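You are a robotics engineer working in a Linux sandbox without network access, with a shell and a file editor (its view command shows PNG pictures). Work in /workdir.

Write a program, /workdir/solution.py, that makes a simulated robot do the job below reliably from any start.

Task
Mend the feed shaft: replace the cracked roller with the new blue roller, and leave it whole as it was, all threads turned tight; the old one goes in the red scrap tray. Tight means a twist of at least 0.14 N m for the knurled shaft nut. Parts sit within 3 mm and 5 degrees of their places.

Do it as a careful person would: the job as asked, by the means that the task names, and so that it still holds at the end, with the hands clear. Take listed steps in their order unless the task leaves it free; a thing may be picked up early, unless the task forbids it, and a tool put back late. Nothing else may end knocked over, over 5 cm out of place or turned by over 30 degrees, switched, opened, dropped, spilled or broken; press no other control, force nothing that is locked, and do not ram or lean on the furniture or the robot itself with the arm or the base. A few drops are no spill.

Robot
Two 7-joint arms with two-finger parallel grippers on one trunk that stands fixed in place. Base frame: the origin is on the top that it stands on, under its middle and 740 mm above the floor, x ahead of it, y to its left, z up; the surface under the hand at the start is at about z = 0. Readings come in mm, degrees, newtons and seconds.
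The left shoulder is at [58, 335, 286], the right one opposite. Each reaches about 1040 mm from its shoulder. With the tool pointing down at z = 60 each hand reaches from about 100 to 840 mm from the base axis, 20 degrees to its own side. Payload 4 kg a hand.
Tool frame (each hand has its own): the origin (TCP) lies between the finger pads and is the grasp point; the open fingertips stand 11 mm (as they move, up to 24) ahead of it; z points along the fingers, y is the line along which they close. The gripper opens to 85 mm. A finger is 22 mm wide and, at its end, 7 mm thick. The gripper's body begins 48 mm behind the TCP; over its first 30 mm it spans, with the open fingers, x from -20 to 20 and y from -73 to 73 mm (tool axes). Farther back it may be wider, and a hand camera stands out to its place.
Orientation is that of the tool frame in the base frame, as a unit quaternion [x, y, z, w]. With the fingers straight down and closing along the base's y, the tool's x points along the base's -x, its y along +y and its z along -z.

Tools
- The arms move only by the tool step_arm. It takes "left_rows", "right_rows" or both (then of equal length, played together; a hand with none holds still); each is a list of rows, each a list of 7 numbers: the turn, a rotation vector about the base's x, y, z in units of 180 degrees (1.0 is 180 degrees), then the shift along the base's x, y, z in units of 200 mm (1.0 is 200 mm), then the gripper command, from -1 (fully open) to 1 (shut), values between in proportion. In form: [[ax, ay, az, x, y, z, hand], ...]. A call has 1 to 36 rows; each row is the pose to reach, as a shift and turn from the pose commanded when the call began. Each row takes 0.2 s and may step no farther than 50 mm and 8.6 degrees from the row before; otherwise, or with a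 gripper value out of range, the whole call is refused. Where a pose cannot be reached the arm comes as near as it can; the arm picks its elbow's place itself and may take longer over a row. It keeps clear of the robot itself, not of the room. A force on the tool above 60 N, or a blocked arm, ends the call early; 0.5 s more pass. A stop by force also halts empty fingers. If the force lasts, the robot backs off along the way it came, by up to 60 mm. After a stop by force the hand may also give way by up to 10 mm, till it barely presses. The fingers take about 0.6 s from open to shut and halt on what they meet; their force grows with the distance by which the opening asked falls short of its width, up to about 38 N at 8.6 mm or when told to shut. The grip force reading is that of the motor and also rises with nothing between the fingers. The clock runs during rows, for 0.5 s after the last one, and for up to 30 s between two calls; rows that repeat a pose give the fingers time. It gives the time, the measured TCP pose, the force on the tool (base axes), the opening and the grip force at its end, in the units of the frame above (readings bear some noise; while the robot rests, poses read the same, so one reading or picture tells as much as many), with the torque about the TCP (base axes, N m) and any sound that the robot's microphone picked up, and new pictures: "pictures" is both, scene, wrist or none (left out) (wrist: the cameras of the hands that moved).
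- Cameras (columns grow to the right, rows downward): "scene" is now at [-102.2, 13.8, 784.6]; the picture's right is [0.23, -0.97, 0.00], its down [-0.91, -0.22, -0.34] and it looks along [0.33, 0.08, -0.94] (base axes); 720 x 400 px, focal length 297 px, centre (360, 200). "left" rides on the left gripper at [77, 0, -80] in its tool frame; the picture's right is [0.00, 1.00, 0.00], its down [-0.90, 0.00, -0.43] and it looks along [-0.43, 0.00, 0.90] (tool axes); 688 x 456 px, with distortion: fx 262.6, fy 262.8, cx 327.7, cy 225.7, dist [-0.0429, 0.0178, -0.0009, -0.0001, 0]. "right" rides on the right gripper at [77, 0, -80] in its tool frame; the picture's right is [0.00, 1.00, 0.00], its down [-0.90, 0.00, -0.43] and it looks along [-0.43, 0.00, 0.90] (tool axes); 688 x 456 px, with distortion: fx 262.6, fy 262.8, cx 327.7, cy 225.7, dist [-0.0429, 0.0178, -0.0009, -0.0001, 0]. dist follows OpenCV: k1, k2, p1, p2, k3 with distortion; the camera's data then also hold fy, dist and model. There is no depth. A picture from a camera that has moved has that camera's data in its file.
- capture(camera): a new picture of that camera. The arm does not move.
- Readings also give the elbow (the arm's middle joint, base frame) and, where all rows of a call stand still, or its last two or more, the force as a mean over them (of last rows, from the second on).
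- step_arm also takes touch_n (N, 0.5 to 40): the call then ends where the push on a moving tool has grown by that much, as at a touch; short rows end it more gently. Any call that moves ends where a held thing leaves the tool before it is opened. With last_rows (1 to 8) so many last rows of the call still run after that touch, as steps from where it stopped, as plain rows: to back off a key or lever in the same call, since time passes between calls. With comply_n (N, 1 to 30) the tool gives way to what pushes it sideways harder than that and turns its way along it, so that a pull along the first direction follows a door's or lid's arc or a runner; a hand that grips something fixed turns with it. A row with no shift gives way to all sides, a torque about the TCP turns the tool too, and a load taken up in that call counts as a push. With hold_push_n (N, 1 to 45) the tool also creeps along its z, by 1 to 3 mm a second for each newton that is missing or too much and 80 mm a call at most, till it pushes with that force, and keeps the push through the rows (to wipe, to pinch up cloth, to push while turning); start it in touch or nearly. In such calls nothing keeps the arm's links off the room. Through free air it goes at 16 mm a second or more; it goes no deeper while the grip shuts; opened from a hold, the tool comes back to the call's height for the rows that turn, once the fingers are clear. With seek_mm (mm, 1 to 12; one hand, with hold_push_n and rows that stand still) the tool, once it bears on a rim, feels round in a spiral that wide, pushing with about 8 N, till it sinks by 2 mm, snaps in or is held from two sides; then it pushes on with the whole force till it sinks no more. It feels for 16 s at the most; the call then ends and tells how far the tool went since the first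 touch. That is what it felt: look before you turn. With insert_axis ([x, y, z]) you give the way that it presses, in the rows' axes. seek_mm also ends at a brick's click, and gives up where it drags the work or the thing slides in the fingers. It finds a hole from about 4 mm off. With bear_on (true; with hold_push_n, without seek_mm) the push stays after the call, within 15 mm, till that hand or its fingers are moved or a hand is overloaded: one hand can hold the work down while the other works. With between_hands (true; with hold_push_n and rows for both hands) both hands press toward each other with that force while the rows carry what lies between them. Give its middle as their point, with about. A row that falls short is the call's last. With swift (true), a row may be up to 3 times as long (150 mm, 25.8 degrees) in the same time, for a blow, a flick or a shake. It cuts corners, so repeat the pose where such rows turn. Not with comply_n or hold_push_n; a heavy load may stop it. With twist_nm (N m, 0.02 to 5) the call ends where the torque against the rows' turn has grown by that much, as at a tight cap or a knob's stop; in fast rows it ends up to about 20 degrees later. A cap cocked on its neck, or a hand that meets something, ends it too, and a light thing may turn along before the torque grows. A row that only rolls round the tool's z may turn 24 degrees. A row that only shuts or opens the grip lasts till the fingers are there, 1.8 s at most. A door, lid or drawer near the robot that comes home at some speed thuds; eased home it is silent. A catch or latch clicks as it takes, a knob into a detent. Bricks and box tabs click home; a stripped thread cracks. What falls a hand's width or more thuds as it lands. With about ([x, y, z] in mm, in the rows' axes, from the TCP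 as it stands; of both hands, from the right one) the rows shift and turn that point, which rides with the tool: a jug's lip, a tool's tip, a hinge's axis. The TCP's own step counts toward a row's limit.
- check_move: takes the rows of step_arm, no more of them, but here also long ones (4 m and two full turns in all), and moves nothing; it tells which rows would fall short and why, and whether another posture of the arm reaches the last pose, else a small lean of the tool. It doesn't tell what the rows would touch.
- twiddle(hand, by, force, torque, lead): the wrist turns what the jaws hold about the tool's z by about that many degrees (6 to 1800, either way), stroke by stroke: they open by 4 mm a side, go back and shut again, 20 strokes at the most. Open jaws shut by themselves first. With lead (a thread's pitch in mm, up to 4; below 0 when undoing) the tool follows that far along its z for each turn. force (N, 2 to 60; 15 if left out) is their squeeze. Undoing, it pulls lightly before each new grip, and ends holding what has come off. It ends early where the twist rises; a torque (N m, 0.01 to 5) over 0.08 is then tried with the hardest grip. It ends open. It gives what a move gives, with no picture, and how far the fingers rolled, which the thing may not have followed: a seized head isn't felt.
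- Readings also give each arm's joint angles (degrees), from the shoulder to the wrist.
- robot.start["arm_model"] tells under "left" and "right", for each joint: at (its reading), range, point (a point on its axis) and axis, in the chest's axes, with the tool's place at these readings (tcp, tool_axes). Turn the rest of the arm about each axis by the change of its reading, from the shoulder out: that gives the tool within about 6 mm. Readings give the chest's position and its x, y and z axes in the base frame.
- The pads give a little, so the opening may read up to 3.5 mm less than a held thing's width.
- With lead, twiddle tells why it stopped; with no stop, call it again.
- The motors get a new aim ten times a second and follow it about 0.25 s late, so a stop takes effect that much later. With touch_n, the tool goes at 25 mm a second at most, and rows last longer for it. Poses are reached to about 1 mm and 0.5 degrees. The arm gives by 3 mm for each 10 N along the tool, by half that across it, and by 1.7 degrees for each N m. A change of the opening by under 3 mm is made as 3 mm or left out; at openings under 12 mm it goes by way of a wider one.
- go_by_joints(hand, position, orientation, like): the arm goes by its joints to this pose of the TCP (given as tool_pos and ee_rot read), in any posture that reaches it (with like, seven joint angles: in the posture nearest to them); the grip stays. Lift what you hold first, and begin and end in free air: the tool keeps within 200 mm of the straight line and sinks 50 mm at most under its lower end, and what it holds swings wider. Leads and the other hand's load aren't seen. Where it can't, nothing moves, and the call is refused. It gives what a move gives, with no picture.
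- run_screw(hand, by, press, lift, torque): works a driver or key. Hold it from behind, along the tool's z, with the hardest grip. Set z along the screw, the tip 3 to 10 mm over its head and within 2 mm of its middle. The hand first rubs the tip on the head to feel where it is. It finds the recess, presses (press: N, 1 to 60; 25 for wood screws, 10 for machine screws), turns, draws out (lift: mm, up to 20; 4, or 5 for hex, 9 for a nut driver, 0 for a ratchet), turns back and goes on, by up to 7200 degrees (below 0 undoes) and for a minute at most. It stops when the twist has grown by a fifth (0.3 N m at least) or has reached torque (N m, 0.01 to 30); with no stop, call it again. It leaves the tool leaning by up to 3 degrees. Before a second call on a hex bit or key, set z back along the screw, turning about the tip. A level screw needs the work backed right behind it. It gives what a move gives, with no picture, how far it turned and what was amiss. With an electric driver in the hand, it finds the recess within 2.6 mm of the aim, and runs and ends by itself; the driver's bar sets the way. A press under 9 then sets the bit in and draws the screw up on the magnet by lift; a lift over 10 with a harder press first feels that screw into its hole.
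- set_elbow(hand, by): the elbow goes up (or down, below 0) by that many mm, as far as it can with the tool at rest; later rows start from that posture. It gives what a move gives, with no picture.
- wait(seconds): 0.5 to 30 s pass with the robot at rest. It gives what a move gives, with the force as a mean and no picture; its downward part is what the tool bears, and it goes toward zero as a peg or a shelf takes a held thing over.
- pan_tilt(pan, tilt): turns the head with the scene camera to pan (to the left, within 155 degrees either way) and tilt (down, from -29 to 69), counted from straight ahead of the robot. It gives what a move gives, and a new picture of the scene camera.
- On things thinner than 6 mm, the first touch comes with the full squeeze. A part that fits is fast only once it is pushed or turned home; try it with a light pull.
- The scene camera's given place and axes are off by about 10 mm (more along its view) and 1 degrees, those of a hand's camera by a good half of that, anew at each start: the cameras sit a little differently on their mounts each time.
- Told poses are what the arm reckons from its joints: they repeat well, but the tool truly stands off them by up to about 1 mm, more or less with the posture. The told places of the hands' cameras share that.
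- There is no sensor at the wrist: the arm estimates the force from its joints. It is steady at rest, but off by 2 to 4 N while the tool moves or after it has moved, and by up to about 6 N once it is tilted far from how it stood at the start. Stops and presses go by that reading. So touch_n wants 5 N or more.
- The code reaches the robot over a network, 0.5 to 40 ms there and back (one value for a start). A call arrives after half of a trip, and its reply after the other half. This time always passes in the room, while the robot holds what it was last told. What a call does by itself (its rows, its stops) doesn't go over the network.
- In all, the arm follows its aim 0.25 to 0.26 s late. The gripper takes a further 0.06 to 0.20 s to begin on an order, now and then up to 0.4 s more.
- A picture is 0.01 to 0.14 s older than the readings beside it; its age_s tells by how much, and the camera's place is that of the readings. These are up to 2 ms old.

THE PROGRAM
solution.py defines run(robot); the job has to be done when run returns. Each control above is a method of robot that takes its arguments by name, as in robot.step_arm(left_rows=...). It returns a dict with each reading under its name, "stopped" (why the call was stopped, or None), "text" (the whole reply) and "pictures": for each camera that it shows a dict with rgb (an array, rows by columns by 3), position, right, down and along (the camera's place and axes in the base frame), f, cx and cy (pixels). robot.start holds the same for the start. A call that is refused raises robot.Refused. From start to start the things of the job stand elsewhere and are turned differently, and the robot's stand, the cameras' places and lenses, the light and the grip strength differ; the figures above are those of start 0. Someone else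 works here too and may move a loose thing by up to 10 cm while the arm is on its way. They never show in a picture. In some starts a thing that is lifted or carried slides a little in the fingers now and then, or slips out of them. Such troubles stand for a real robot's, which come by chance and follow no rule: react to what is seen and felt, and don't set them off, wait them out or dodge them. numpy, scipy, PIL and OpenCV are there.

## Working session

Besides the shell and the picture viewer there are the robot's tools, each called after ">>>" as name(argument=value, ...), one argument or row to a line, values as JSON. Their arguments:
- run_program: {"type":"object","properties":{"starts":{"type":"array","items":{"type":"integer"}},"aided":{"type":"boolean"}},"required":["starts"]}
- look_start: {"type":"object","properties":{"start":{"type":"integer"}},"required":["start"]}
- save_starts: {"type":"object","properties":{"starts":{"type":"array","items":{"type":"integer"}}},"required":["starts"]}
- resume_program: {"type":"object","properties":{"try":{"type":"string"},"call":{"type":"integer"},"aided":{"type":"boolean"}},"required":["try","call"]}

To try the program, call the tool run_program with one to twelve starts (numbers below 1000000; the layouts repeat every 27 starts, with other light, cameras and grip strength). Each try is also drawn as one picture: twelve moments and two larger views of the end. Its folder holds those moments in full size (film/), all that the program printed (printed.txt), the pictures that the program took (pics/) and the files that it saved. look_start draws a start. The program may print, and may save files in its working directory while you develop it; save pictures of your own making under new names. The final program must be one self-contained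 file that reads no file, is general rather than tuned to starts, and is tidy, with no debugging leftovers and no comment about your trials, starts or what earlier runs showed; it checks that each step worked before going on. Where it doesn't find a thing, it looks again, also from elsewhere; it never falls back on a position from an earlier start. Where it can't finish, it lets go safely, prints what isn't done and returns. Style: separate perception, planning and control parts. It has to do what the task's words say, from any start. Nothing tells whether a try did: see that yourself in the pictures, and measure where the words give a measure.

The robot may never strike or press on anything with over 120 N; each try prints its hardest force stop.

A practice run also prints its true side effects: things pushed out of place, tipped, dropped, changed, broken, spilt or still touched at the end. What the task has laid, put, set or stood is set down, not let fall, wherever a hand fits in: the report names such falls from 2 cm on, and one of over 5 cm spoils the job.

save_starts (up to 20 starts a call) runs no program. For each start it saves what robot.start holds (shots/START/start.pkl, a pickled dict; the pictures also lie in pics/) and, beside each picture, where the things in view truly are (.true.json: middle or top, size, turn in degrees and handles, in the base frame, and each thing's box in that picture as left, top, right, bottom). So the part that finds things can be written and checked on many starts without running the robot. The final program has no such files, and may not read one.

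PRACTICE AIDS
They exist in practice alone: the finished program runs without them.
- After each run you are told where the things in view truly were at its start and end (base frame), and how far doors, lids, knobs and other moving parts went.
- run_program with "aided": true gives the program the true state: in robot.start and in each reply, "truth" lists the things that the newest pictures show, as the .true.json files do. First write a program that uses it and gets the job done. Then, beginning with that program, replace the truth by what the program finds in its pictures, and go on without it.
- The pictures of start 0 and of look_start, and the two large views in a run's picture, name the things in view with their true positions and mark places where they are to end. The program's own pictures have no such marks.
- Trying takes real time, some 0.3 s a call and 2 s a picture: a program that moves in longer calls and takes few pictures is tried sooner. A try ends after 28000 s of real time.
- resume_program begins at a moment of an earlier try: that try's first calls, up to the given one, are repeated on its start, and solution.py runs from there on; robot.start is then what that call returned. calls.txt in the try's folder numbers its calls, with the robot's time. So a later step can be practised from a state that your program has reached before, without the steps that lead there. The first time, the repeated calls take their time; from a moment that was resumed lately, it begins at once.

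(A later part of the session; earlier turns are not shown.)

```bash
cd /workdir && cat src/c_planning.py src/d_control.py
```

```text
# ======================================================================================
# Planning: which hand, from which side, by which way
# ======================================================================================

AZIMUTHS = np.arange(-180.0, 180.0, 10.0)
TRAVEL = SHAFT_TOP + 46             # the grip point's height on its way from place to place
HOVER = 48.0                        # how far over a part the hand stops to look
LEAST_ROOM, AMPLE_ROOM = 2.0, 25.0  # in mm to things, in degrees to joint limits
RELAY_COST, SWITCH_COST = 18.0, 8.0     # of setting a part down on the way, and of changing hands


@dataclass
class Approach:
    """A hand's way down to where a part rests or is to rest. At the nut, its wrist can roll by `stroke` either way."""
    hand: str
    hold: Hold
    rest: Rest
    poses: np.ndarray
    cost: float
    stroke: float = 0.0

    @property
    def azimuth(self):
        return self.poses[-1, 3]


def cost_of(room):
    return np.where(room < LEAST_ROOM, np.inf, 100 / (np.clip(room, 0, AMPLE_ROOM) + 2))


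def other(hand):
    return HANDS[1 - HANDS.index(hand)]


def between(start, end, count):
    """Poses on the straight way from each start to each end, the start left out."""
    share = np.arange(1, count + 1)[:, None] / count
    return start[..., None, :] + share * (end - start)[..., None, :]


def tilts_at_shaft(part):
    """Low on the shaft the hand has to lean, for the shaft to pass beside its palm."""
    return (0,) if part is NUT else (30,) if part.seat < ROLLER.seat else (0, 20)


class Planner:
    """Chooses among poses by the room that they leave. It moves nothing."""

    def __init__(self, world):
        self.world = world
        self.barred = []        # (hand, pose) that turned out not to work
        self.taken = []         # spots of the table that turned out not to be bare

    def balls(self, hand, poses, opening):
        """The centres and radii of balls that cover the hand and arm at each pose."""
        linkage = self.world.linkages[hand]
        _, elbow, wrist, _ = linkage.solve(poses)
        tcp, axes = tool_frames(poses)
        shape = np.vstack(hand_balls(opening))
        links = [elbow + share * (wrist - elbow) for share in (0, 1 / 3, 2 / 3)] + [0.7 * elbow + 0.3 * linkage.shoulder]
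        centres = tcp[..., None, :] + shape[:, :3] @ np.swapaxes(axes, -1, -2)
        return np.concatenate([centres, np.stack(links, -2)], -2), np.r_[shape[:, 3], [55] * len(links)]

    def room(self, hand, poses, opening, skip=()):
        """The least room round the arm, over the table or to a joint limit, at each pose."""
        centres, radii = self.balls(hand, poses, opening)
        body = len(hand_balls(opening)[0])
        return np.minimum.reduce([(self.world.distance(centres, (hand, *skip)) - radii).min(-1),
                                  (centres[..., :body, 2] - radii[:body]).min(-1),
                                  self.world.linkages[hand].solve(poses)[3]])

    def approaches(self, hand, hold, rest):
        """All workable ways down to a rest with this hold."""
        part, skip = hold.part, self._touchable(hand, hold.part, rest)
        azimuths = AZIMUTHS if rest.lying is None else rest.lying - hold.lying + np.array([0, 180])
        ends = np.array([hold.pose(rest.xy, rest.floor, azimuth) for azimuth in azimuths])
        found = []
        for slant in {0.0, 0.0 if rest.on_shaft else np.clip(np.tan(np.radians(hold.tilt)), -0.6, 0.6)}:
            rise = np.minimum([TRAVEL, 150, 110, 80, HOVER, 12, 0], TRAVEL - ends[0, 2])
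            poses = np.repeat(ends[:, None], len(rise), 1)
            poses[..., :3] += rise[:, None] * UP + slant * np.maximum(rise - 12, 0)[:, None] * heading(poses[..., 3])
            room, stroke = self.room(hand, poses, hold.opening, skip).min(-1), np.zeros(len(ends))
            costs = cost_of(room) + abs(slant) + abs(hold.tilt) / part.height
            if part is NUT and rest.on_shaft:
                costs, stroke = self._strokes(room)
            found += [Approach(hand, hold, rest, way, cost, roll) for way, cost, roll
                      in zip(self.world.linkages[hand].unwound(poses), costs, stroke)
                      if np.isfinite(cost) and not self._is_barred(hand, way[0])]
        return found

    def room_along(self, way):
        return self.room(way.hand, way.poses, way.hold.opening, self._touchable(way.hand, way.hold.part, way.rest)).min()

    @staticmethod
    def _touchable(hand, part, rest):
        """What the hand may come close to at this rest. The other arm will make way."""
        return (other(hand), part) + ("shaft",) * rest.on_shaft + ("plate",) * bool(rest.floor >= PLATE[2])

    @staticmethod
    def _strokes(room):
        """For each azimuth, the cost and the reach of the best stroke about it."""
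        reaches = np.array([2, 3, 4, 5, 6, 7])
        costs = np.array([2 * cost_of(np.min([np.roll(room, k) for k in range(-n, n + 1)], 0)) + 60 / n
                          - np.min([np.roll(room, k) for k in range(-n, n + 1)], 0) / 100 for n in reaches])
        return costs.min(0) - 12, reaches[costs.argmin(0)] * (AZIMUTHS[1] - AZIMUTHS[0])

    def _is_barred(self, hand, pose):
        return any(hand == side and np.abs(wrap(pose[3:] - bad[3:])).max() < 12
                   and np.linalg.norm(pose[:3] - bad[:3]) < 25 for side, bad in self.barred)

    def holds(self, part, rest):
        """The holds with which a part can be taken from its rest."""
        if rest.lying is not None:
            return [Hold.level(part, tilt, lying) for lying in (0, 90) for tilt in (0, 20, 30, 45, -25, -45, -55)]
        return [Hold.usual(part, tilt) for tilt in (tilts_at_shaft(part) if rest.on_shaft else (0, 20, 30, -25, -45))]

    def placings(self, hand, hold, goal):
        """The ways to put a part, held so, in the tray or on the shaft."""
        if hold.lying is not None:
            return []
        if goal == "tray":
            return self.approaches(hand, hold, Rest(self.world.tray[:2], TRAY_FLOOR))
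        if goal == "shaft" and hold.sure and hold.tilt in tilts_at_shaft(hold.part):
            return self.approaches(hand, hold, self.world.on_shaft(hold.part.seat))
        return []

    def pickup(self, part, goal, hand_in_use, azimuths):
        """The best way to take a part that is to go to the goal; None if there is none."""
        rest, best, least = self.world.rests[part], None, np.inf
        for hand in HANDS:
            for hold in self.holds(part, rest):
                picks = self.approaches(hand, hold, rest)
                puts = self.placings(hand, hold, goal) if picks else []
                for pick in picks:
                    onward = min((put.cost + abs(put.azimuth - pick.azimuth) / 90 for put in puts), default=np.inf)
                    cost = (pick.cost + abs(pick.azimuth - azimuths[hand]) / 200 + SWITCH_COST * (hand != hand_in_use)
                            + min(onward, RELAY_COST) + RELAY_COST * (hold.lying is not None and not hold.can_right))
                    if cost < least:
                        best, least = pick, cost
        return best

    def putdown(self, hand, hold, goal, pose):
        """The best way to put a held part at its goal or, failing that, on a spot from which it can get there."""
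        if hold.lying is not None:
            upright = self.putdown(hand, hold.righted(), goal, pose) if hold.can_right else None
            return upright or self._laying(hand, hold, pose)
        puts = self.placings(hand, hold, goal)
        if puts:
            return min(puts, key=lambda put: put.cost + abs(put.azimuth - pose[3]) / 90)
        part = hold.part
        final = [put for side in HANDS for tilt in tilts_at_shaft(part)
                 for put in self.placings(side, Hold.usual(part, tilt), "tray" if part is CRACKED else "shaft")]
        final = min(final, key=lambda put: put.cost + SWITCH_COST * (put.hand != hand), default=None)

        def onward(rest):
            picks = self.approaches(final.hand, final.hold, rest) if final else []
            return min((pick.cost + abs(pick.azimuth - final.azimuth) / 90 for pick in picks), default=100)

        return self._parking(hand, hold, pose, [None], onward)

    def _laying(self, hand, hold, pose):
        """The best way to lay a lying part down where it can be taken again and stood up."""
        holds = [Hold.level(hold.part, tilt, 0) for tilt in (30, -55)]

        def onward(rest):
            return min((pick.cost for again in holds for pick in self.approaches(hand, again, rest)), default=100)

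        return self._parking(hand, hold, pose, range(0, 180, 30), onward)

    def _parking(self, hand, hold, pose, lyings, onward):
        """The best way down to a spot of the table, counting the cost of getting onward from there."""
        best, least = None, np.inf
        for spot, spot_cost in self.parking_spots(hold.part, pose):
            for rest in (Rest(spot, lying=lying) for lying in lyings):
                puts = self.approaches(hand, hold, rest)
                rest_cost = spot_cost + onward(rest) if puts else np.inf
                for put in puts:
                    cost = rest_cost + put.cost + abs(put.azimuth - pose[3]) / 90
                    if cost < least:
                        best, least = put, cost
        return best

    def parking_spots(self, part, pose):
        """A spread of open spots of the table, each with a cost for being hemmed in or far off."""
        world = self.world
        spots = world.table_points(15, 70)
        openness = np.min([world.distance(spots + z * UP, (part, *HANDS)) for z in (10, 100, 200)], 0)
        for xy in self.taken + [rest.xy for known, rest in world.rests.items() if known is SPARE]:
            openness = np.minimum(openness, np.linalg.norm(spots[:, :2] - xy, axis=-1) - 45)
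        costs = (0.4 * np.maximum(60 - openness, 0) + 0.05 * np.maximum(150 - world.inside_table(spots), 0)
                 + (np.linalg.norm(spots[:, :2] - world.shaft[:2], axis=-1)
                    + np.linalg.norm(spots[:, :2] - pose[:2], axis=-1)) / 70)
        chosen = []
        for i in np.argsort(costs):
            if openness[i] > 25 and all(np.linalg.norm(spots[i, :2] - spot) > 50 for spot, _ in chosen):
                chosen.append((spots[i, :2], costs[i]))
                if len(chosen) == 14:
                    break
        return chosen

    def first_hand(self):
        """The hand that can do the most of the job."""
        world = self.world
        sites = [(NUT, world.rests[NUT]), (CRACKED, world.rests[CRACKED]), (CRACKED, Rest(world.tray[:2], TRAY_FLOOR))]
        sites += [(part, Rest(xy)) for part, xy in world.last_seen.items()]

        def cost(hand):
            return sum(min([25] + [way.cost for hold in self.holds(part, rest) for way in self.approaches(hand, hold, rest)])
                       for part, rest in sites)

        return min(HANDS, key=cost)

    def route(self, hand, start, end, opening):
        """The poses to go through, in free air, from one pose to another; None if no way is found."""
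        def room(paths):
            return in_batches(lambda poses: self.room(hand, poses, opening), paths.reshape(-1, 5)).reshape(paths.shape[:-1]).min(-1)

        wanted = min(room(np.array([start, end])) - 2, 14)
        if room(between(start, end, 24)) >= wanted:
            return [end]
        middle, offsets = (start + end) / 2, np.arange(-210, 211, 70)
        places = grid(middle[0] + offsets, middle[1] + offsets, [TRAVEL + 10, 330, 430])
        vias = np.array([(*place, azimuth, tilt) for place in np.vstack([places, start[:3] + 90 * UP, end[:3] + 90 * UP])
                         for azimuth in (start[3], middle[3], end[3]) for tilt in {0, middle[4]}])
        vias = vias[self.room(hand, vias, opening) >= wanted]
        if len(vias) == 0:
            return None
        rooms = np.minimum(room(between(start, vias, 12)), room(between(vias, end, 12)))
        lengths = np.linalg.norm(vias - start, axis=-1) + np.linalg.norm(vias - end, axis=-1)
        best = (np.minimum(rooms, 14) - lengths / 200).argmax()
        return [vias[best], end] if rooms[best] >= min(wanted, LEAST_ROOM) else None

    def retreats(self, hand, pose, busy_poses):
        """Poses, the best first, that take an idle arm out of the other's way; none if it is clear of it."""
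        busy, busy_radii = self.balls(other(hand), busy_poses, 45)
        linkage = self.world.linkages[hand]
        swing, radius, z = grid(np.arange(-165, 166, 15), (230, 300, 380, 460), (330, 430)).T
        places = linkage.shoulder * [1, 1, 0] + radius[:, None] * heading(swing) + z[:, None] * UP
        roll = np.clip(pose[3] - linkage.solve(pose)[0][0], -110, 110)
        poses = np.c_[places, swing + roll, 0 * z]
        poses = np.vstack([pose, poses[self.room(hand, poses, 85, (other(hand),)) > 15]])
        gaps = []
        for candidate in poses:
            centres, radii = self.balls(hand, candidate, 85)
            gaps.append((np.linalg.norm(busy[..., None, :] - centres, axis=-1) - busy_radii[:, None] - radii).min())
        merit = (np.minimum(gaps, 200) - np.linalg.norm(poses - pose, axis=-1) / 15
                 + np.minimum(self.world.inside_table(poses[:, :3]), 0) / 5)
        return [] if gaps[0] > 90 else [poses[i] for i in np.argsort(-merit)[:8] if gaps[i] > gaps[0] + 20]

    def viewpoints(self, hand, camera_at, target, azimuth, count):
        """Poses, as unlike as can be, from which the hand's camera has a point in good view."""
        dx, dy, dz, turn, tilt = grid((-45, 0, 45), (-45, 0, 45), (45, 80, 130), np.arange(-75, 76, 25), (0, 25)).T
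        poses = self.world.linkages[hand].unwound(np.c_[target + np.c_[dx, dy, dz], azimuth + turn, tilt])
        poses = poses[(self.room(hand, poses, 85, (other(hand),)) > 18) & (np.abs(poses[:, 3] - azimuth) < 90)]
        good, looks = [], []
        for pose in poses:
            camera = camera_at(pose)
            u, v = camera.project(target) / camera.lens["size"]
            if 0.25 < u < 0.75 and 0.15 < v < 0.52:
                good.append(pose)
                looks.append(np.r_[(target - camera.position) @ camera.axes, 70 * heading(pose[3]), 2 * pose[4]])
        chosen = [int(np.linalg.norm(np.array(good) - np.r_[target + 45 * UP, azimuth, 0], axis=-1).argmin())] if good else []
        while 0 < len(chosen) < min(count, len(good)):
            gaps = np.linalg.norm(np.array(looks)[:, None] - np.array(looks)[chosen], axis=-1).min(-1)
            chosen.append(int(gaps.argmax()))
        return sorted((good[i] for i in chosen), key=lambda pose: pose[3])

    def lookout(self, hand, camera_at, pose, points, weights):
        """The pose from which the hand's camera sees the most of these points of the table, and their weight."""
        places = self.world.table_points(70, 40)
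        places = places[np.argsort(np.linalg.norm(places - points[weights.argmax()], axis=-1))[:40]]
        poses = np.array([(*place[:2], TRAVEL + 30, azimuth, 0) for place in places for azimuth in AZIMUTHS[::4]])
        poses = self.world.linkages[hand].unwound(poses[self.room(hand, poses, 85, (other(hand),)) > 15])
        shown = []
        for candidate in poses:
            camera = camera_at(candidate)
            shown.append(camera.frames(points, 25) & (camera.project(points)[:, 1] < 0.6 * camera.lens["size"][1])
                         & (np.linalg.norm(points - camera.position, axis=-1) < SIGHT))
        best, most, merit = None, 0.0, 0.0
        for i in np.argsort([-weights[mask].sum() for mask in shown])[:24]:
            seen = weights[shown[i]][self.world.in_sight(camera_at(poses[i]).position, points[shown[i]], HANDS)].sum()
            if seen / (1 + np.linalg.norm(poses[i] - pose) / 1000) > merit:
                best, most, merit = poses[i], seen, seen / (1 + np.linalg.norm(poses[i] - pose) / 1000)
        return best, most


# ======================================================================================
# Control: one arm's moves, grip and camera
# ======================================================================================

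ROW_TURN, ROW_ROLL = 7.2, 21.0      # degrees in one row: any turn, and a pure roll of the wrist
CALL_ROWS = 30


class Setback(Exception):
    """A step did not work out, but can be tried again."""


class Unfinished(Exception):
    """The job cannot be finished."""


class Arm:
    """Moves a hand through poses, keeping track of the pose that the robot was last told."""

    def __init__(self, robot, hand, world):
        self.robot, self.hand, self.world = robot, hand, world
        self.opening = 85.0     # as told; 0 is shut
        self.hold = None
        self.mount = None       # the error of its camera's mount, once measured
        self._note(robot.start)
        self._adopt_reading()
        camera = Camera.of(robot.start["pictures"][hand])
        self._camera = Camera(camera.lens, (camera.position - self.tcp) @ self.axes, self.axes.T @ camera.axes)

    @property
    def pose(self):
        """The pose as told."""
        return self.world.linkages[self.hand].unwound(pose_of(self.tcp, self.axes), self._reading("joint angles")[6])

    @property
    def measured(self):
        """The pose as read."""
        pose = pose_of(self.read_tcp, self.read_axes)
        pose[3] = self.pose[3] + wrap(pose[3] - self.pose[3])
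        return pose

    @property
    def twist(self):
        """The torque on the hand about the vertical, in N m."""
        return self._reading("moment")[2]

    def grips(self, width):
        return -5 < self.width - width < 2.5

    def move(self, poses, step=40.0, touch=None):
        """Go straight through the poses, `step` a row. Tells whether a touch of that force ended it."""
        path = [self.pose]
        for pose in np.reshape(poses, (-1, 5)):
            change = pose - path[-1]
            count = max(np.linalg.norm(change[:3]) / step, np.linalg.norm(change[3:]) / ROW_TURN, 1)
            path += list(between(path[-1], pose, int(np.ceil(count))))
        path = np.array(path[1:] + path[-1:] * (step > 10))
        for first in range(0, len(path), CALL_ROWS):
            start = self.tcp
            if self._play(*tool_frames(path[first:first + CALL_ROWS]), **({"touch_n": touch} if touch else {})):
                if touch is None:
                    raise Setback(f"the {self.hand} arm was stopped on its way")
                if np.linalg.norm((path[-1] - path[0])[:2]) < 0.1 and np.linalg.norm((self.tcp - start)[:2]) < 4:
                    self.tcp, self.axes = np.r_[tool_frames(path[-1])[0][:2], self.tcp[2]], tool_frames(path[-1])[1]
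                return True
        if np.linalg.norm(self.read_tcp - self.tcp) > 12:
            self._adopt_reading()
            raise Setback(f"the {self.hand} arm fell short")
        return False

    def shift(self, by, step, touch=None):
        return self.move(self.pose + np.r_[by, 0, 0], step, touch)

    def settle(self, pose):
        """Go to a pose in free air, and make up for what the readings say is missing."""
        self.move(pose, step=15)
        for _ in range(2):
            if np.linalg.norm((self.measured - pose)[:2]) > 0.8:
                self._adopt_reading()
                self.move(pose, step=5)

    def resync(self):
        """In free air: take the readings as the pose told, if the two have drifted apart."""
        error = np.abs(self.measured - self.pose)
        if error[:3].max() > 1.6 or error[3:].max() > 1.2 or abs(self.read_axes[2, 1] - self.axes[2, 1]) > 0.02:
            self._adopt_reading()

    def jaws(self, opening):
        self.opening = opening
        self._play(self.tcp[None], self.axes[None])

    def roll(self, by, rise, opening):
        """Set the jaws, then roll the wrist, rising a little."""
        share = np.linspace(0, 1, int(np.ceil(abs(by) / ROW_ROLL)) + 1)[int(opening == self.opening):, None]
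        self.opening, up = opening, -self.axes[:, 2]
        axes = Rotation.from_rotvec(share * by * up, degrees=True).as_matrix() @ self.axes
        if self._play(self.tcp + share * rise * up, axes):
            raise Setback(f"the {self.hand} wrist was stopped")

    def seek(self, width):
        """Feel round, pressing down. Tells whether the held part sank; if not, the hand has to be lifted clear."""
        height = self.read_tcp[2]
        stopped = self._play(np.tile(self.tcp, (3, 1)), np.tile(self.axes, (3, 1, 1)),
                             hold_push_n=8, seek_mm=width, insert_axis=[0, 0, -1])
        self._adopt_reading()
        return stopped or self.read_tcp[2] < height - 20

    def wobble(self):
        """Rock the held part about its underside while pressing lightly, to work it over an edge."""
        phase = np.radians(45 * np.arange(17))
        turns = np.stack([1.5 * np.cos(phase), 1.5 * np.sin(phase), 6 * np.sin(phase / 2)], -1)
        turns = Rotation.from_rotvec(np.vstack([turns, np.zeros(3)]), degrees=True).as_matrix()
        pivot = self.hold.base(self.pose)
        self._play(pivot + turns @ (self.tcp - pivot) - 2.5 * UP, turns @ self.axes)

    def can_follow(self, poses):
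        """Whether the robot reckons that the hand can go through these poses."""
        path = [self.pose]
        for pose in poses:
            path += list(between(path[-1], pose, int(np.linalg.norm((pose - path[-1])[3:]) / 45) + 1))
        reply = self.robot.check_move(**{f"{self.hand}_rows": self._rows(*tool_frames(path[1:]))})
        return "would fall short" not in reply["text"]

    def camera_at(self, pose):
        tcp, axes = tool_frames(pose)
        return Camera(self._camera.lens, tcp + axes @ self._camera.position, axes @ self._camera.axes)

    def look(self):
        picture = self.robot.capture(camera=self.hand)["pictures"][self.hand]
        camera = Camera.of(picture) if self.mount is None else Camera.of(picture).remounted(self.mount)
        fingers = hand_balls(self.width)[1]
        fingers[:, :3] = self.read_tcp + fingers[:, :3] @ self.read_axes.T
        return View(picture, camera, self.world.open_table(camera, self.hand), fingers)

    def _reading(self, name):
        return np.array(self._reply[f"{self.hand}_{name}"], float)

    def _note(self, reply):
        self._reply = reply
        self.read_tcp = self._reading("tool_pos")
        self.read_axes = Rotation.from_quat(self._reading("ee_rot")).as_matrix()
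        self.width = float(self._reading("grip_width"))
        self.world.arms[self.hand] = (self._reading("elbow"), self.read_tcp, self.read_axes)

    def _adopt_reading(self):
        self.tcp, self.axes = self.read_tcp, self.read_axes

    def _rows(self, tcps, axes):
        turns = Rotation.from_matrix(axes @ self.axes.T).as_rotvec(degrees=True)
        for i in range(1, len(turns)):
            if np.linalg.norm(turns[i] - turns[i - 1]) > 180:
                turns[i] -= 360 * unit(turns[i])
        return np.c_[turns / 180, (tcps - self.tcp) / 200, np.full(len(tcps), 1 - 2 * self.opening / 85)].tolist()

    def _play(self, tcps, axes, **options):
        """One call of step_arm. Tells whether it was stopped early."""
        self._note(self.robot.step_arm(**{f"{self.hand}_rows": self._rows(tcps, axes)}, **options))
        self.tcp, self.axes = tcps[-1], axes[-1]
        stopped = self._reply["stopped"]
        if stopped:
            self._adopt_reading()
        if self.hold and (not self.grips(self.hold.width) or "left the tool" in (stopped or "")):
            part, self.hold = self.hold.part, None
            self.world.last_seen[part] = self.measured[:2]
            raise Setback(f"the {part.name} has slipped from the fingers")
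        return bool(stopped)
```

```bash
cd /workdir && cat src/e_job.py
```

```text
# ======================================================================================
# The job
# ======================================================================================

STEPS = ([(part, "table") for part in (NUT, PULLEY, BUSH, ROLLER, SPACER)] + [(CRACKED, "tray")]
         + [(part, "shaft") for part in (SPARE, SPACER, ROLLER, BUSH, PULLEY, NUT)])
ATTEMPTS = 15
LIGHT_GRIP = NUT.diameter - 4.5     # the opening at which the fingers turn the nut, but slip once it is seated
AIMED_TWIST, LEAST_TWIST = 0.3, 0.22    # in N m: enough over the 0.14 asked for to allow for the reading's error


class Job:
    """Takes the parts to their goals one by one, checking each step and trying again after a setback."""

    def __init__(self, robot):
        self.robot = robot
        self.world = World({hand: Linkage(robot.start, hand) for hand in HANDS})
        self.planner = Planner(self.world)
        self.arms = {hand: Arm(robot, hand, self.world) for hand in HANDS}
        self.arm = None         # the one at work
        self.way = None         # the approach that it is on, if it is not at the height for travel
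        self.gripped_at = None  # where its camera saw the held part when it took it
        self.settled = set()    # the parts that a hand has put where they are; the nut only once it is tight
        self.steps = list(STEPS)

    def run(self):
        self.survey()
        while self.steps:
            self.deliver(*self.steps[0])
            self.steps.pop(0)
            if not self.steps and not self.is_at(CRACKED, "tray"):
                self.steps.append((CRACKED, "tray"))
        self.withdraw()

    def deliver(self, part, goal):
        for _ in range(ATTEMPTS):
            try:
                if self.arm.hold is None:
                    self.ascend()
                    if all(arm.mount is None for arm in self.arms.values()):
                        self.measure_shaft()
                    for needed in dict.fromkeys([SPARE, part]):
                        if needed not in self.world.rests:
                            self.search(needed)
                    if self.is_at(part, goal):
                        return
                    self.fetch(part, goal)
                self.ascend()
                self.put(goal)
                if self.is_at(part, goal):
                    return
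            except Setback as setback:
                print(f"Trying again: {setback}.")
        raise Unfinished(f"the {part.name} could not be brought to the {goal}")

    def is_at(self, part, goal):
        rest = self.world.rests.get(part)
        if rest is None or rest.on_shaft != (goal == "shaft"):
            return False
        return goal == "table" or (part in self.settled and (goal == "shaft" or rest.floor == TRAY_FLOOR))

    # ---- finding things ----

    def survey(self):
        """Find the fixed things with the head's camera, and choose the hand to begin with."""
        views, ahead = [], grid(np.arange(100, 300, 10), np.arange(-250, 250, 10), 0)
        for turn in (-25, 25, 0, -70, 70):
            pan = float(np.clip(self.robot.start["head pan, tilt"][0] + turn, -150, 150))
            picture = self.robot.pan_tilt(pan=pan, tilt=69)["pictures"]["scene"]
            views.insert(0, View(picture, Camera.of(picture), ahead))
            if len(views) >= 3 and survey(views, self.world):
                break
        else:
            raise Unfinished("the shaft, the tray and the leaflet were not all found")
        spare = glimpse_spare(views[0], self.world)
        if spare is not None:
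            self.world.last_seen[SPARE] = spare
        self.arm = self.arms[self.planner.first_hand()]

    def measure_shaft(self):
        """Correct the survey from close by, and with that the mount of the hand's camera."""
        arm, world = self.arm, self.world
        ways = self.planner.approaches(arm.hand, Hold.usual(NUT, 0), world.rests[NUT])
        azimuth = min(ways, key=lambda way: way.cost).azimuth if ways else arm.pose[3]
        high = np.r_[world.shaft[:2], LEAFLET[2]]
        for pose in self.planner.viewpoints(arm.hand, arm.camera_at, high, azimuth, 3):
            self.travel(pose, 85)
            xy = find_shaft_top(arm.look(), world)
            if xy is not None:
                break
        else:
            raise Unfinished("the hand's camera does not find the shaft")
        world.shift(xy - world.shaft[:2])
        views, xy = self.calibrate(NUT, azimuth)
        world.shift(xy - world.shaft[:2])
        refine_survey(views, world)

    def calibrate(self, part, azimuth):
        """Measure the mount of the hand's camera on a part. Gives the views and the part's xy."""
        arm, rest = self.arm, self.world.rests[part]
        poses = self.planner.viewpoints(arm.hand, arm.camera_at, rest.centre(part) + part.height / 2 * UP, azimuth, 5)
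        if poses and abs(poses[-1][3] - arm.pose[3]) < abs(poses[0][3] - arm.pose[3]):
            poses.reverse()
        views = []
        for pose in poses:
            self.travel(pose, 85)
            views.append(arm.look())
        result = fit_mount(views, self.world, part)
        if result is None:
            if views and not rest.on_shaft:
                self.look_again(part)
            raise Setback(f"the {arm.hand} camera could not be measured on the {part.name}")
        arm.mount, xy = result
        return views, xy

    def notice_changes(self, view):
        """Bring the places of the tray and the loose parts up to date, as far as the view has them."""
        world = self.world
        if tray_has_moved(view, world):
            place, fit = find_tray(view, world)
            if fit > GOOD_FIT:
                world.tray = place
        for part, rest in list(world.rests.items()):
            if not rest.on_shaft and has_gone(view, world, part):
                self.relocate(view, part)

    def relocate(self, view, part):
        """Look for a part that is not where it was; if this view does not show it, it counts as lost."""
        self.world.last_seen[part] = self.world.rests.pop(part).xy
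        rest = find_part(view, self.world, part, self.world.last_seen[part])
        if rest:
            self.world.rests[part] = rest

    def look_again(self, part):
        """Give a part that may be moving the time to come to rest, and find it anew."""
        self.robot.wait(seconds=1.5)
        self.relocate(self.arm.look(), part)

    def search(self, part):
        """Look over the shaft and the table, beginning where the part was last seen, till it is found."""
        world = self.world
        near = world.last_seen.get(part, world.shaft[:2])
        self.robot.wait(seconds=2)
        if part in world.last_seen and self.look_on_shaft(part):
            return
        points = world.table_points(25, 10)
        points = points[world.distance(points + 15 * UP, (*HANDS, "tray", "plate")) > 10] + 10 * UP
        weights = 1 / (1 + (np.linalg.norm(points[:, :2] - near, axis=-1) / 120) ** 3)
        for looks in range(16):
            arms = [arm for arm in self.arms.values() if arm is self.arm or arm.mount is not None or looks >= 4]
            offers = [(*self.planner.lookout(arm.hand, arm.camera_at, arm.pose, points, weights), arm) for arm in arms]
            pose, _, self.arm = max(offers, key=lambda offer: offer[1] * (3 if offer[2] is self.arm else 1))
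            if pose is None:
                break
            self.travel(pose, 85)
            view = self.arm.look()
            self.notice_changes(view)
            rest = find_part(view, world, part)
            if rest and self.confirm(part, rest):
                return
            weights[in_view(view, world, points)] *= 0.02
        raise Unfinished(f"the {part.name} was not found")

    def confirm(self, part, rest):
        """Take a closer look at what seems to be the part. Tells whether it is."""
        arm, world = self.arm, self.world
        world.rests[part] = rest
        for pose in self.planner.viewpoints(arm.hand, arm.camera_at, rest.centre(part) + 30 * UP, arm.pose[3], 1):
            self.travel(pose, 85)
            self.relocate(arm.look(), part)
        return part in world.rests

    def look_on_shaft(self, part):
        """See whether a part that was lost at the shaft has slid down it."""
        arm, world = self.arm, self.world
        if np.linalg.norm(world.last_seen[part] - world.shaft[:2]) > 25 or not world.is_next_on_shaft(part):
            return False
        ways = self.planner.approaches(arm.hand, Hold.usual(NUT, 0), world.on_shaft(NUT.seat))
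        if not ways:
            return False
        self.travel(min(ways, key=lambda way: way.cost + abs(way.azimuth - arm.pose[3]) / 10).poses[0], 85)
        height = find_on_shaft(arm.look(), world, part)
        if height is not None:
            world.rests[part] = world.on_shaft(height)
        return height is not None

    # ---- getting about ----

    def travel(self, pose, opening=None):
        """Take the working hand to a pose in free air, with the other arm out of its way."""
        arm = self.arm
        arm.resync()
        self.make_way(between(arm.pose, pose, 5))
        if opening is not None:
            arm.opening = opening
        route = self.planner.route(arm.hand, arm.pose, pose, max(arm.opening, arm.width))
        if route is None or not arm.can_follow(route):
            self.planner.barred.append((arm.hand, pose))
            raise Setback(f"there is no free way for the {arm.hand} arm")
        for leg in route:
            arm.move(leg)

    def make_way(self, poses):
        """Move the idle arm aside, if the working one would come near it at these poses."""
        idle = self.arms[other(self.arm.hand)]
        idle.resync()
        for pose in self.planner.retreats(idle.hand, idle.pose, poses):
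            route = self.planner.route(idle.hand, idle.pose, pose, idle.width)
            if route and idle.can_follow(route):
                for leg in route:
                    idle.move(leg)
                return

    def begin(self, way, opening=None):
        """Go to the top of an approach, and make sure that the hand can get down it."""
        top = way.poses[0]
        sweep = [way.poses[-1] + [0, 0, 0, side * way.stroke, 0] for side in (-1, 1) if way.stroke]
        self.make_way(np.vstack([between(self.arm.pose, top, 5), way.poses, *sweep]))
        self.travel(top, opening)
        if not self.arm.can_follow([*way.poses[1:], *sweep]):
            self.planner.barred.append((way.hand, top))
            raise Setback(f"the {way.hand} arm cannot get down to the {way.hold.part.name}'s place from this side")
        self.way = way

    def ascend(self):
        """Go back up the approach that the hand is on."""
        arm, way = self.arm, self.way
        if way is None:
            return
        if arm.hold is None and arm.opening < way.hold.opening:
            arm.jaws(way.hold.opening)
        if way.rest.on_shaft:
            clear = SHAFT_TOP + 5 + way.hold.below - arm.pose[2]
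            if arm.hold and clear > 0 and arm.shift(clear * UP, 5, touch=25):
                raise Setback(f"the {way.hold.part.name} sticks on the shaft")
            arm.shift(max(TRAVEL - arm.pose[2], 0) * UP, 20)
        else:
            above = way.poses[way.poses[:, 2] > arm.pose[2] + 1]
            self.way = replace(way, poses=above[:-1])       # should the arm be blocked, it cuts the corner next time
            arm.move(above[::-1], step=30)
        self.way = None

    # ---- taking a part ----

    def fetch(self, part, goal):
        way = self.planner.pickup(part, goal, self.arm.hand, {hand: arm.pose[3] for hand, arm in self.arms.items()})
        if way is None:
            raise Unfinished(f"no hand can get at the {part.name}")
        self.arm = self.arms[way.hand]
        if self.arm.mount is None:
            xy = self.calibrate(part, way.azimuth)[1]
            if not way.rest.on_shaft:
                way.poses[:, :2] += xy - way.rest.xy
                way.rest.xy = xy
        self.begin(way, way.hold.opening)
        if way.rest.on_shaft:
            self.take_from_shaft(way)
        else:
            self.take_from_table(way)

    def take_from_table(self, way):
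        arm, part = self.arm, way.hold.part
        arm.move(way.poses[1:-2])
        self.aim(way, -3)
        if arm.move(way.poses[-2:], step=5, touch=12):
            self.look_again(part)
            raise Setback(f"the fingers met something over the {part.name}")
        self.aim(way, -1)
        self.grasp(way)

    def aim(self, way, stage):
        """Look at the part from this stage of the approach, and move the approach and the hand onto it."""
        arm, part = self.arm, way.hold.part
        view = arm.look()
        rest, fit = refit(view, part, way.rest, 14 if stage < -1 else 6)
        if fit < POOR_FIT:
            self.look_again(part)
            raise Setback(f"the {part.name} is not where it was")
        self.world.rests[part] = rest
        self.notice_changes(view)
        way.poses[:, :2] += rest.xy - way.rest.xy
        if rest.lying is not None:
            way.poses[:, 3] += wrap(rest.lying - way.rest.lying)
        way.rest = rest
        if self.planner.room_along(way) < 0:
            raise Setback(f"there is no room for the hand at the {part.name}")
        if np.abs(arm.measured - way.poses[stage])[[0, 1, 3]].max() > 1:
            arm.settle(way.poses[stage])

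    def grasp(self, way):
        """Shut the jaws on the part, and see how it sits in them."""
        arm, part = self.arm, way.hold.part
        if arm.opening:
            arm.jaws(0)
        rest = self.world.rests.pop(part)
        self.settled.discard(part)
        if not arm.grips(way.hold.width):
            self.world.last_seen[part] = rest.xy
            raise Setback(f"the jaws shut at {arm.width:.0f} mm, which is not the {part.name}")
        arm.hold = way.hold
        self.gripped_at = None
        if not rest.on_shaft and rest.lying is None:
            view, pose = arm.look(), arm.measured
            seen = refit(view, part, rest, 4)[0]
            arm.hold = replace(way.hold, out=(seen.xy - pose[:2]) @ heading(pose[3])[:2], below=pose[2] - rest.floor)
            self.gripped_at = fit_held(view, arm.hold, pose)

    def take_from_shaft(self, way):
        arm, part = self.arm, way.hold.part
        arm.move(way.poses[-1] + [0, 0, min(15, TRAVEL - way.poses[-1, 2]), 0, 0], step=15)
        if arm.move(way.poses[-1], step=5, touch=15):
            raise Setback(f"the fingers met something over the {part.name}")
        if part is NUT:
            self.unscrew(way)
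        self.grasp(way)

    def unscrew(self, way):
        """Undo the nut stroke by stroke, till a light pull lifts it."""
        arm, rest = self.arm, self.world.rests[NUT]
        for _ in range(int((THREAD_TURNS + 3) * 180 / way.stroke)):
            self.wind_back(way, -way.stroke)
            self.turn_nut(2 * way.stroke, 0)
            if rest.floor > THREAD_START - 0.8 * PITCH and not arm.shift(10 * UP, 2, touch=8):
                return
        raise Setback("the nut does not come off")

    def wind_back(self, way, to):
        """Let go of the nut and roll the wrist to the start of a stroke, this far from the approach's azimuth."""
        arm, rest = self.arm, self.world.rests[NUT]
        start = Hold.usual(NUT, 0).pose(rest.xy, rest.floor, way.azimuth + to)
        arm.roll(start[3] - arm.pose[3], 0, way.hold.opening)
        arm.resync()
        if np.abs(arm.pose - start).max() > 0.3:
            arm.move(start, step=5)

    def turn_nut(self, by, opening):
        """Grip the nut and turn it, following its thread."""
        rest = self.world.rests[NUT]
        height = np.clip(rest.floor + PITCH * by / 360, NUT.seat, THREAD_START)
        self.arm.roll(by, height - rest.floor, opening)
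        rest.floor = height
        if not self.arm.grips(NUT.diameter):
            self.world.last_seen[NUT] = self.world.rests.pop(NUT).xy
            raise Setback("the nut is not between the fingers")

    # ---- putting it down ----

    def put(self, goal):
        arm = self.arm
        way = self.planner.putdown(arm.hand, arm.hold, goal, arm.pose)
        if way is None:
            raise Unfinished(f"there is no place to put the {arm.hold.part.name}")
        arm.hold = way.hold
        self.begin(way)
        view = arm.look()
        self.notice_changes(view)
        if not way.rest.on_shaft:
            self.set_down(way, view)
        elif self.gripped_at is not None and abs(fit_held(view, arm.hold, arm.measured) - self.gripped_at) > 1.3:
            raise self.doubt_hold("has slid in the fingers")
        elif way.hold.part is NUT:
            self.screw_on(way)
        else:
            self.slide_on(way)

    def doubt_hold(self, trouble):
        """The setback after which the held part is stood on the table and taken anew."""
        self.arm.hold = replace(self.arm.hold, sure=False)
        return Setback(f"the {self.arm.hold.part.name} {trouble}")

    def underside(self):
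        """The height of the held part's underside."""
        return self.arm.hold.base(self.arm.measured)[2]

    def lower(self, height, touch):
        """Lower the held part till it bears on something, but not below this height. Tells whether it bears."""
        for _ in range(6):
            before = self.underside()
            if not self.arm.shift((height + self.arm.hold.below - self.arm.pose[2]) * UP, 2.8, touch):
                return False
            if self.underside() > before - 1:
                break
        return True

    def release(self, rest):
        hold, self.arm.hold = self.arm.hold, None
        self.world.rests[hold.part] = rest
        self.settled.add(hold.part)
        self.arm.jaws(hold.opening)

    def set_down(self, way, view):
        """Set the held part down on the table or in the tray."""
        arm, part, floor = self.arm, way.hold.part, way.rest.floor
        self.check_spot(way, view)
        arm.move(way.poses[1:-2])
        if floor == TRAY_FLOOR:
            view = arm.look()
            self.notice_changes(view)
            self.check_spot(way, view)
        arm.move(way.poses[-2], step=10, touch=10)
        if not self.lower(floor - 14, touch=5) or self.underside() > floor + 9:
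            self.planner.taken.append(way.rest.xy)
            raise Setback(f"the {part.name} did not come to stand at the right height")
        self.release(replace(way.rest, xy=arm.hold.base(arm.measured)[:2]))
        arm.move(way.poses[-2:-4:-1], step=20)
        view = arm.look()
        self.notice_changes(view)
        if part in self.world.rests:
            rest, fit = refit(view, part, self.world.rests[part], 8)
            if fit < POOR_FIT:
                self.look_again(part)
                raise Setback(f"the {part.name} does not stand where it was put")
            self.world.rests[part] = rest

    def check_spot(self, way, view):
        """Make sure that the tray is still there, or that the spot of the table is bare."""
        if way.rest.floor == TRAY_FLOOR:
            if np.linalg.norm(self.world.tray[:2] - way.rest.xy) > 8:
                raise Setback("the tray has been moved")
        elif not is_bare(view, np.r_[way.rest.xy, 0] + np.vstack([circle(r, 0) for r in (8, 20, 32)])):
            self.planner.taken.append(way.rest.xy)
            raise Setback("the spot for the part is not bare")

    def meet_shaft(self, way, depth):
        """Bring the held part's bore over the shaft's end, and down below this height, feeling for the way."""
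        arm = self.arm
        for width in (4, 4, 5):
            arm.settle(arm.hold.pose(way.rest.xy, SHAFT_TOP + 7, way.azimuth))
            self.lower(SHAFT_SHOULDER - 7, touch=6)
            if (self.underside() < depth or arm.seek(width)) and self.underside() < depth:
                break
            arm.shift((SHAFT_TOP + 7 - self.underside()) * UP, 5)
        else:
            raise self.doubt_hold("does not go onto the shaft")
        if np.linalg.norm(arm.hold.base(arm.measured)[:2] - way.rest.xy) > (way.hold.part.diameter / 2 + BORE) / 2:
            raise self.doubt_hold("has missed the shaft")

    def slide_on(self, way):
        """Put the held part on the shaft and take it down to its seat."""
        part = way.hold.part
        self.meet_shaft(way, SHAFT_TOP - 7)
        for _ in range(5):
            if not self.lower(part.seat - 12, touch=8):
                raise self.doubt_hold("finds no seat on the shaft")
            if self.underside() < part.seat + 6:
                self.release(self.world.on_shaft(part.seat))
                return
            self.arm.wobble()
        raise self.doubt_hold("does not go down to its seat")

    def screw_on(self, way):
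        """Set the nut on its thread, run it down with a light grip, and tighten it."""
        arm, world = self.arm, self.world
        self.meet_shaft(way, THREAD_START + 2.5)
        arm.shift(-UP, 5)
        arm.hold, world.rests[NUT] = None, world.on_shaft(THREAD_START)
        self.turn_nut(-way.stroke, 0)
        for turns in (THREAD_TURNS, 0.7, 0.7, 0.7):
            for _ in range(int(np.ceil(turns * 180 / way.stroke))):
                self.wind_back(way, way.stroke)
                self.turn_nut(-2 * way.stroke, LIGHT_GRIP)
            if self.tighten(way) > LEAST_TWIST and self.tighten(way) > LEAST_TWIST:
                break
        else:
            raise Setback("the nut does not get tight")
        if find_on_shaft(arm.look(), world, NUT) == THREAD_START:
            world.rests[NUT].floor = THREAD_START
            raise Setback("the nut has jammed above its seat")
        self.settled.add(NUT)

    def tighten(self, way):
        """Turn the nut in small steps, with the hardest grip, till it resists. Gives the twist felt on letting go."""
        arm = self.arm
        self.wind_back(way, way.stroke)
        slack = arm.twist
        for _ in range(16):
            self.turn_nut(-2.5, 0)
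            if arm.twist - slack > AIMED_TWIST:
                break
        held = arm.twist
        arm.jaws(way.hold.opening)
        return held - arm.twist

    # ---- ending ----

    def withdraw(self):
        self.ascend()
        self.arm.shift(50 * UP, 30)

    def give_up(self, reason):
        """Put down what is held, clear the hands, and tell what is left to do."""
        try:
            if self.arm and self.arm.hold:
                self.ascend()
                self.put("table")
            if self.arm:
                self.ascend()
        except (Setback, Unfinished, self.robot.Refused) as trouble:
            print(f"The hand could not be cleared: {trouble}.")
        print(f"Not finished: {reason}.")
        print("Left to do: " + ", ".join(f"{part.name} to the {goal}" for part, goal in self.steps) + ".")


def run(robot):
    job = Job(robot)
    try:
        job.run()
    except (Setback, Unfinished, robot.Refused) as reason:
        job.give_up(reason)
    else:
        print("Done: the new roller is on the shaft, the nut is tight, and the cracked roller is in the tray.")
```

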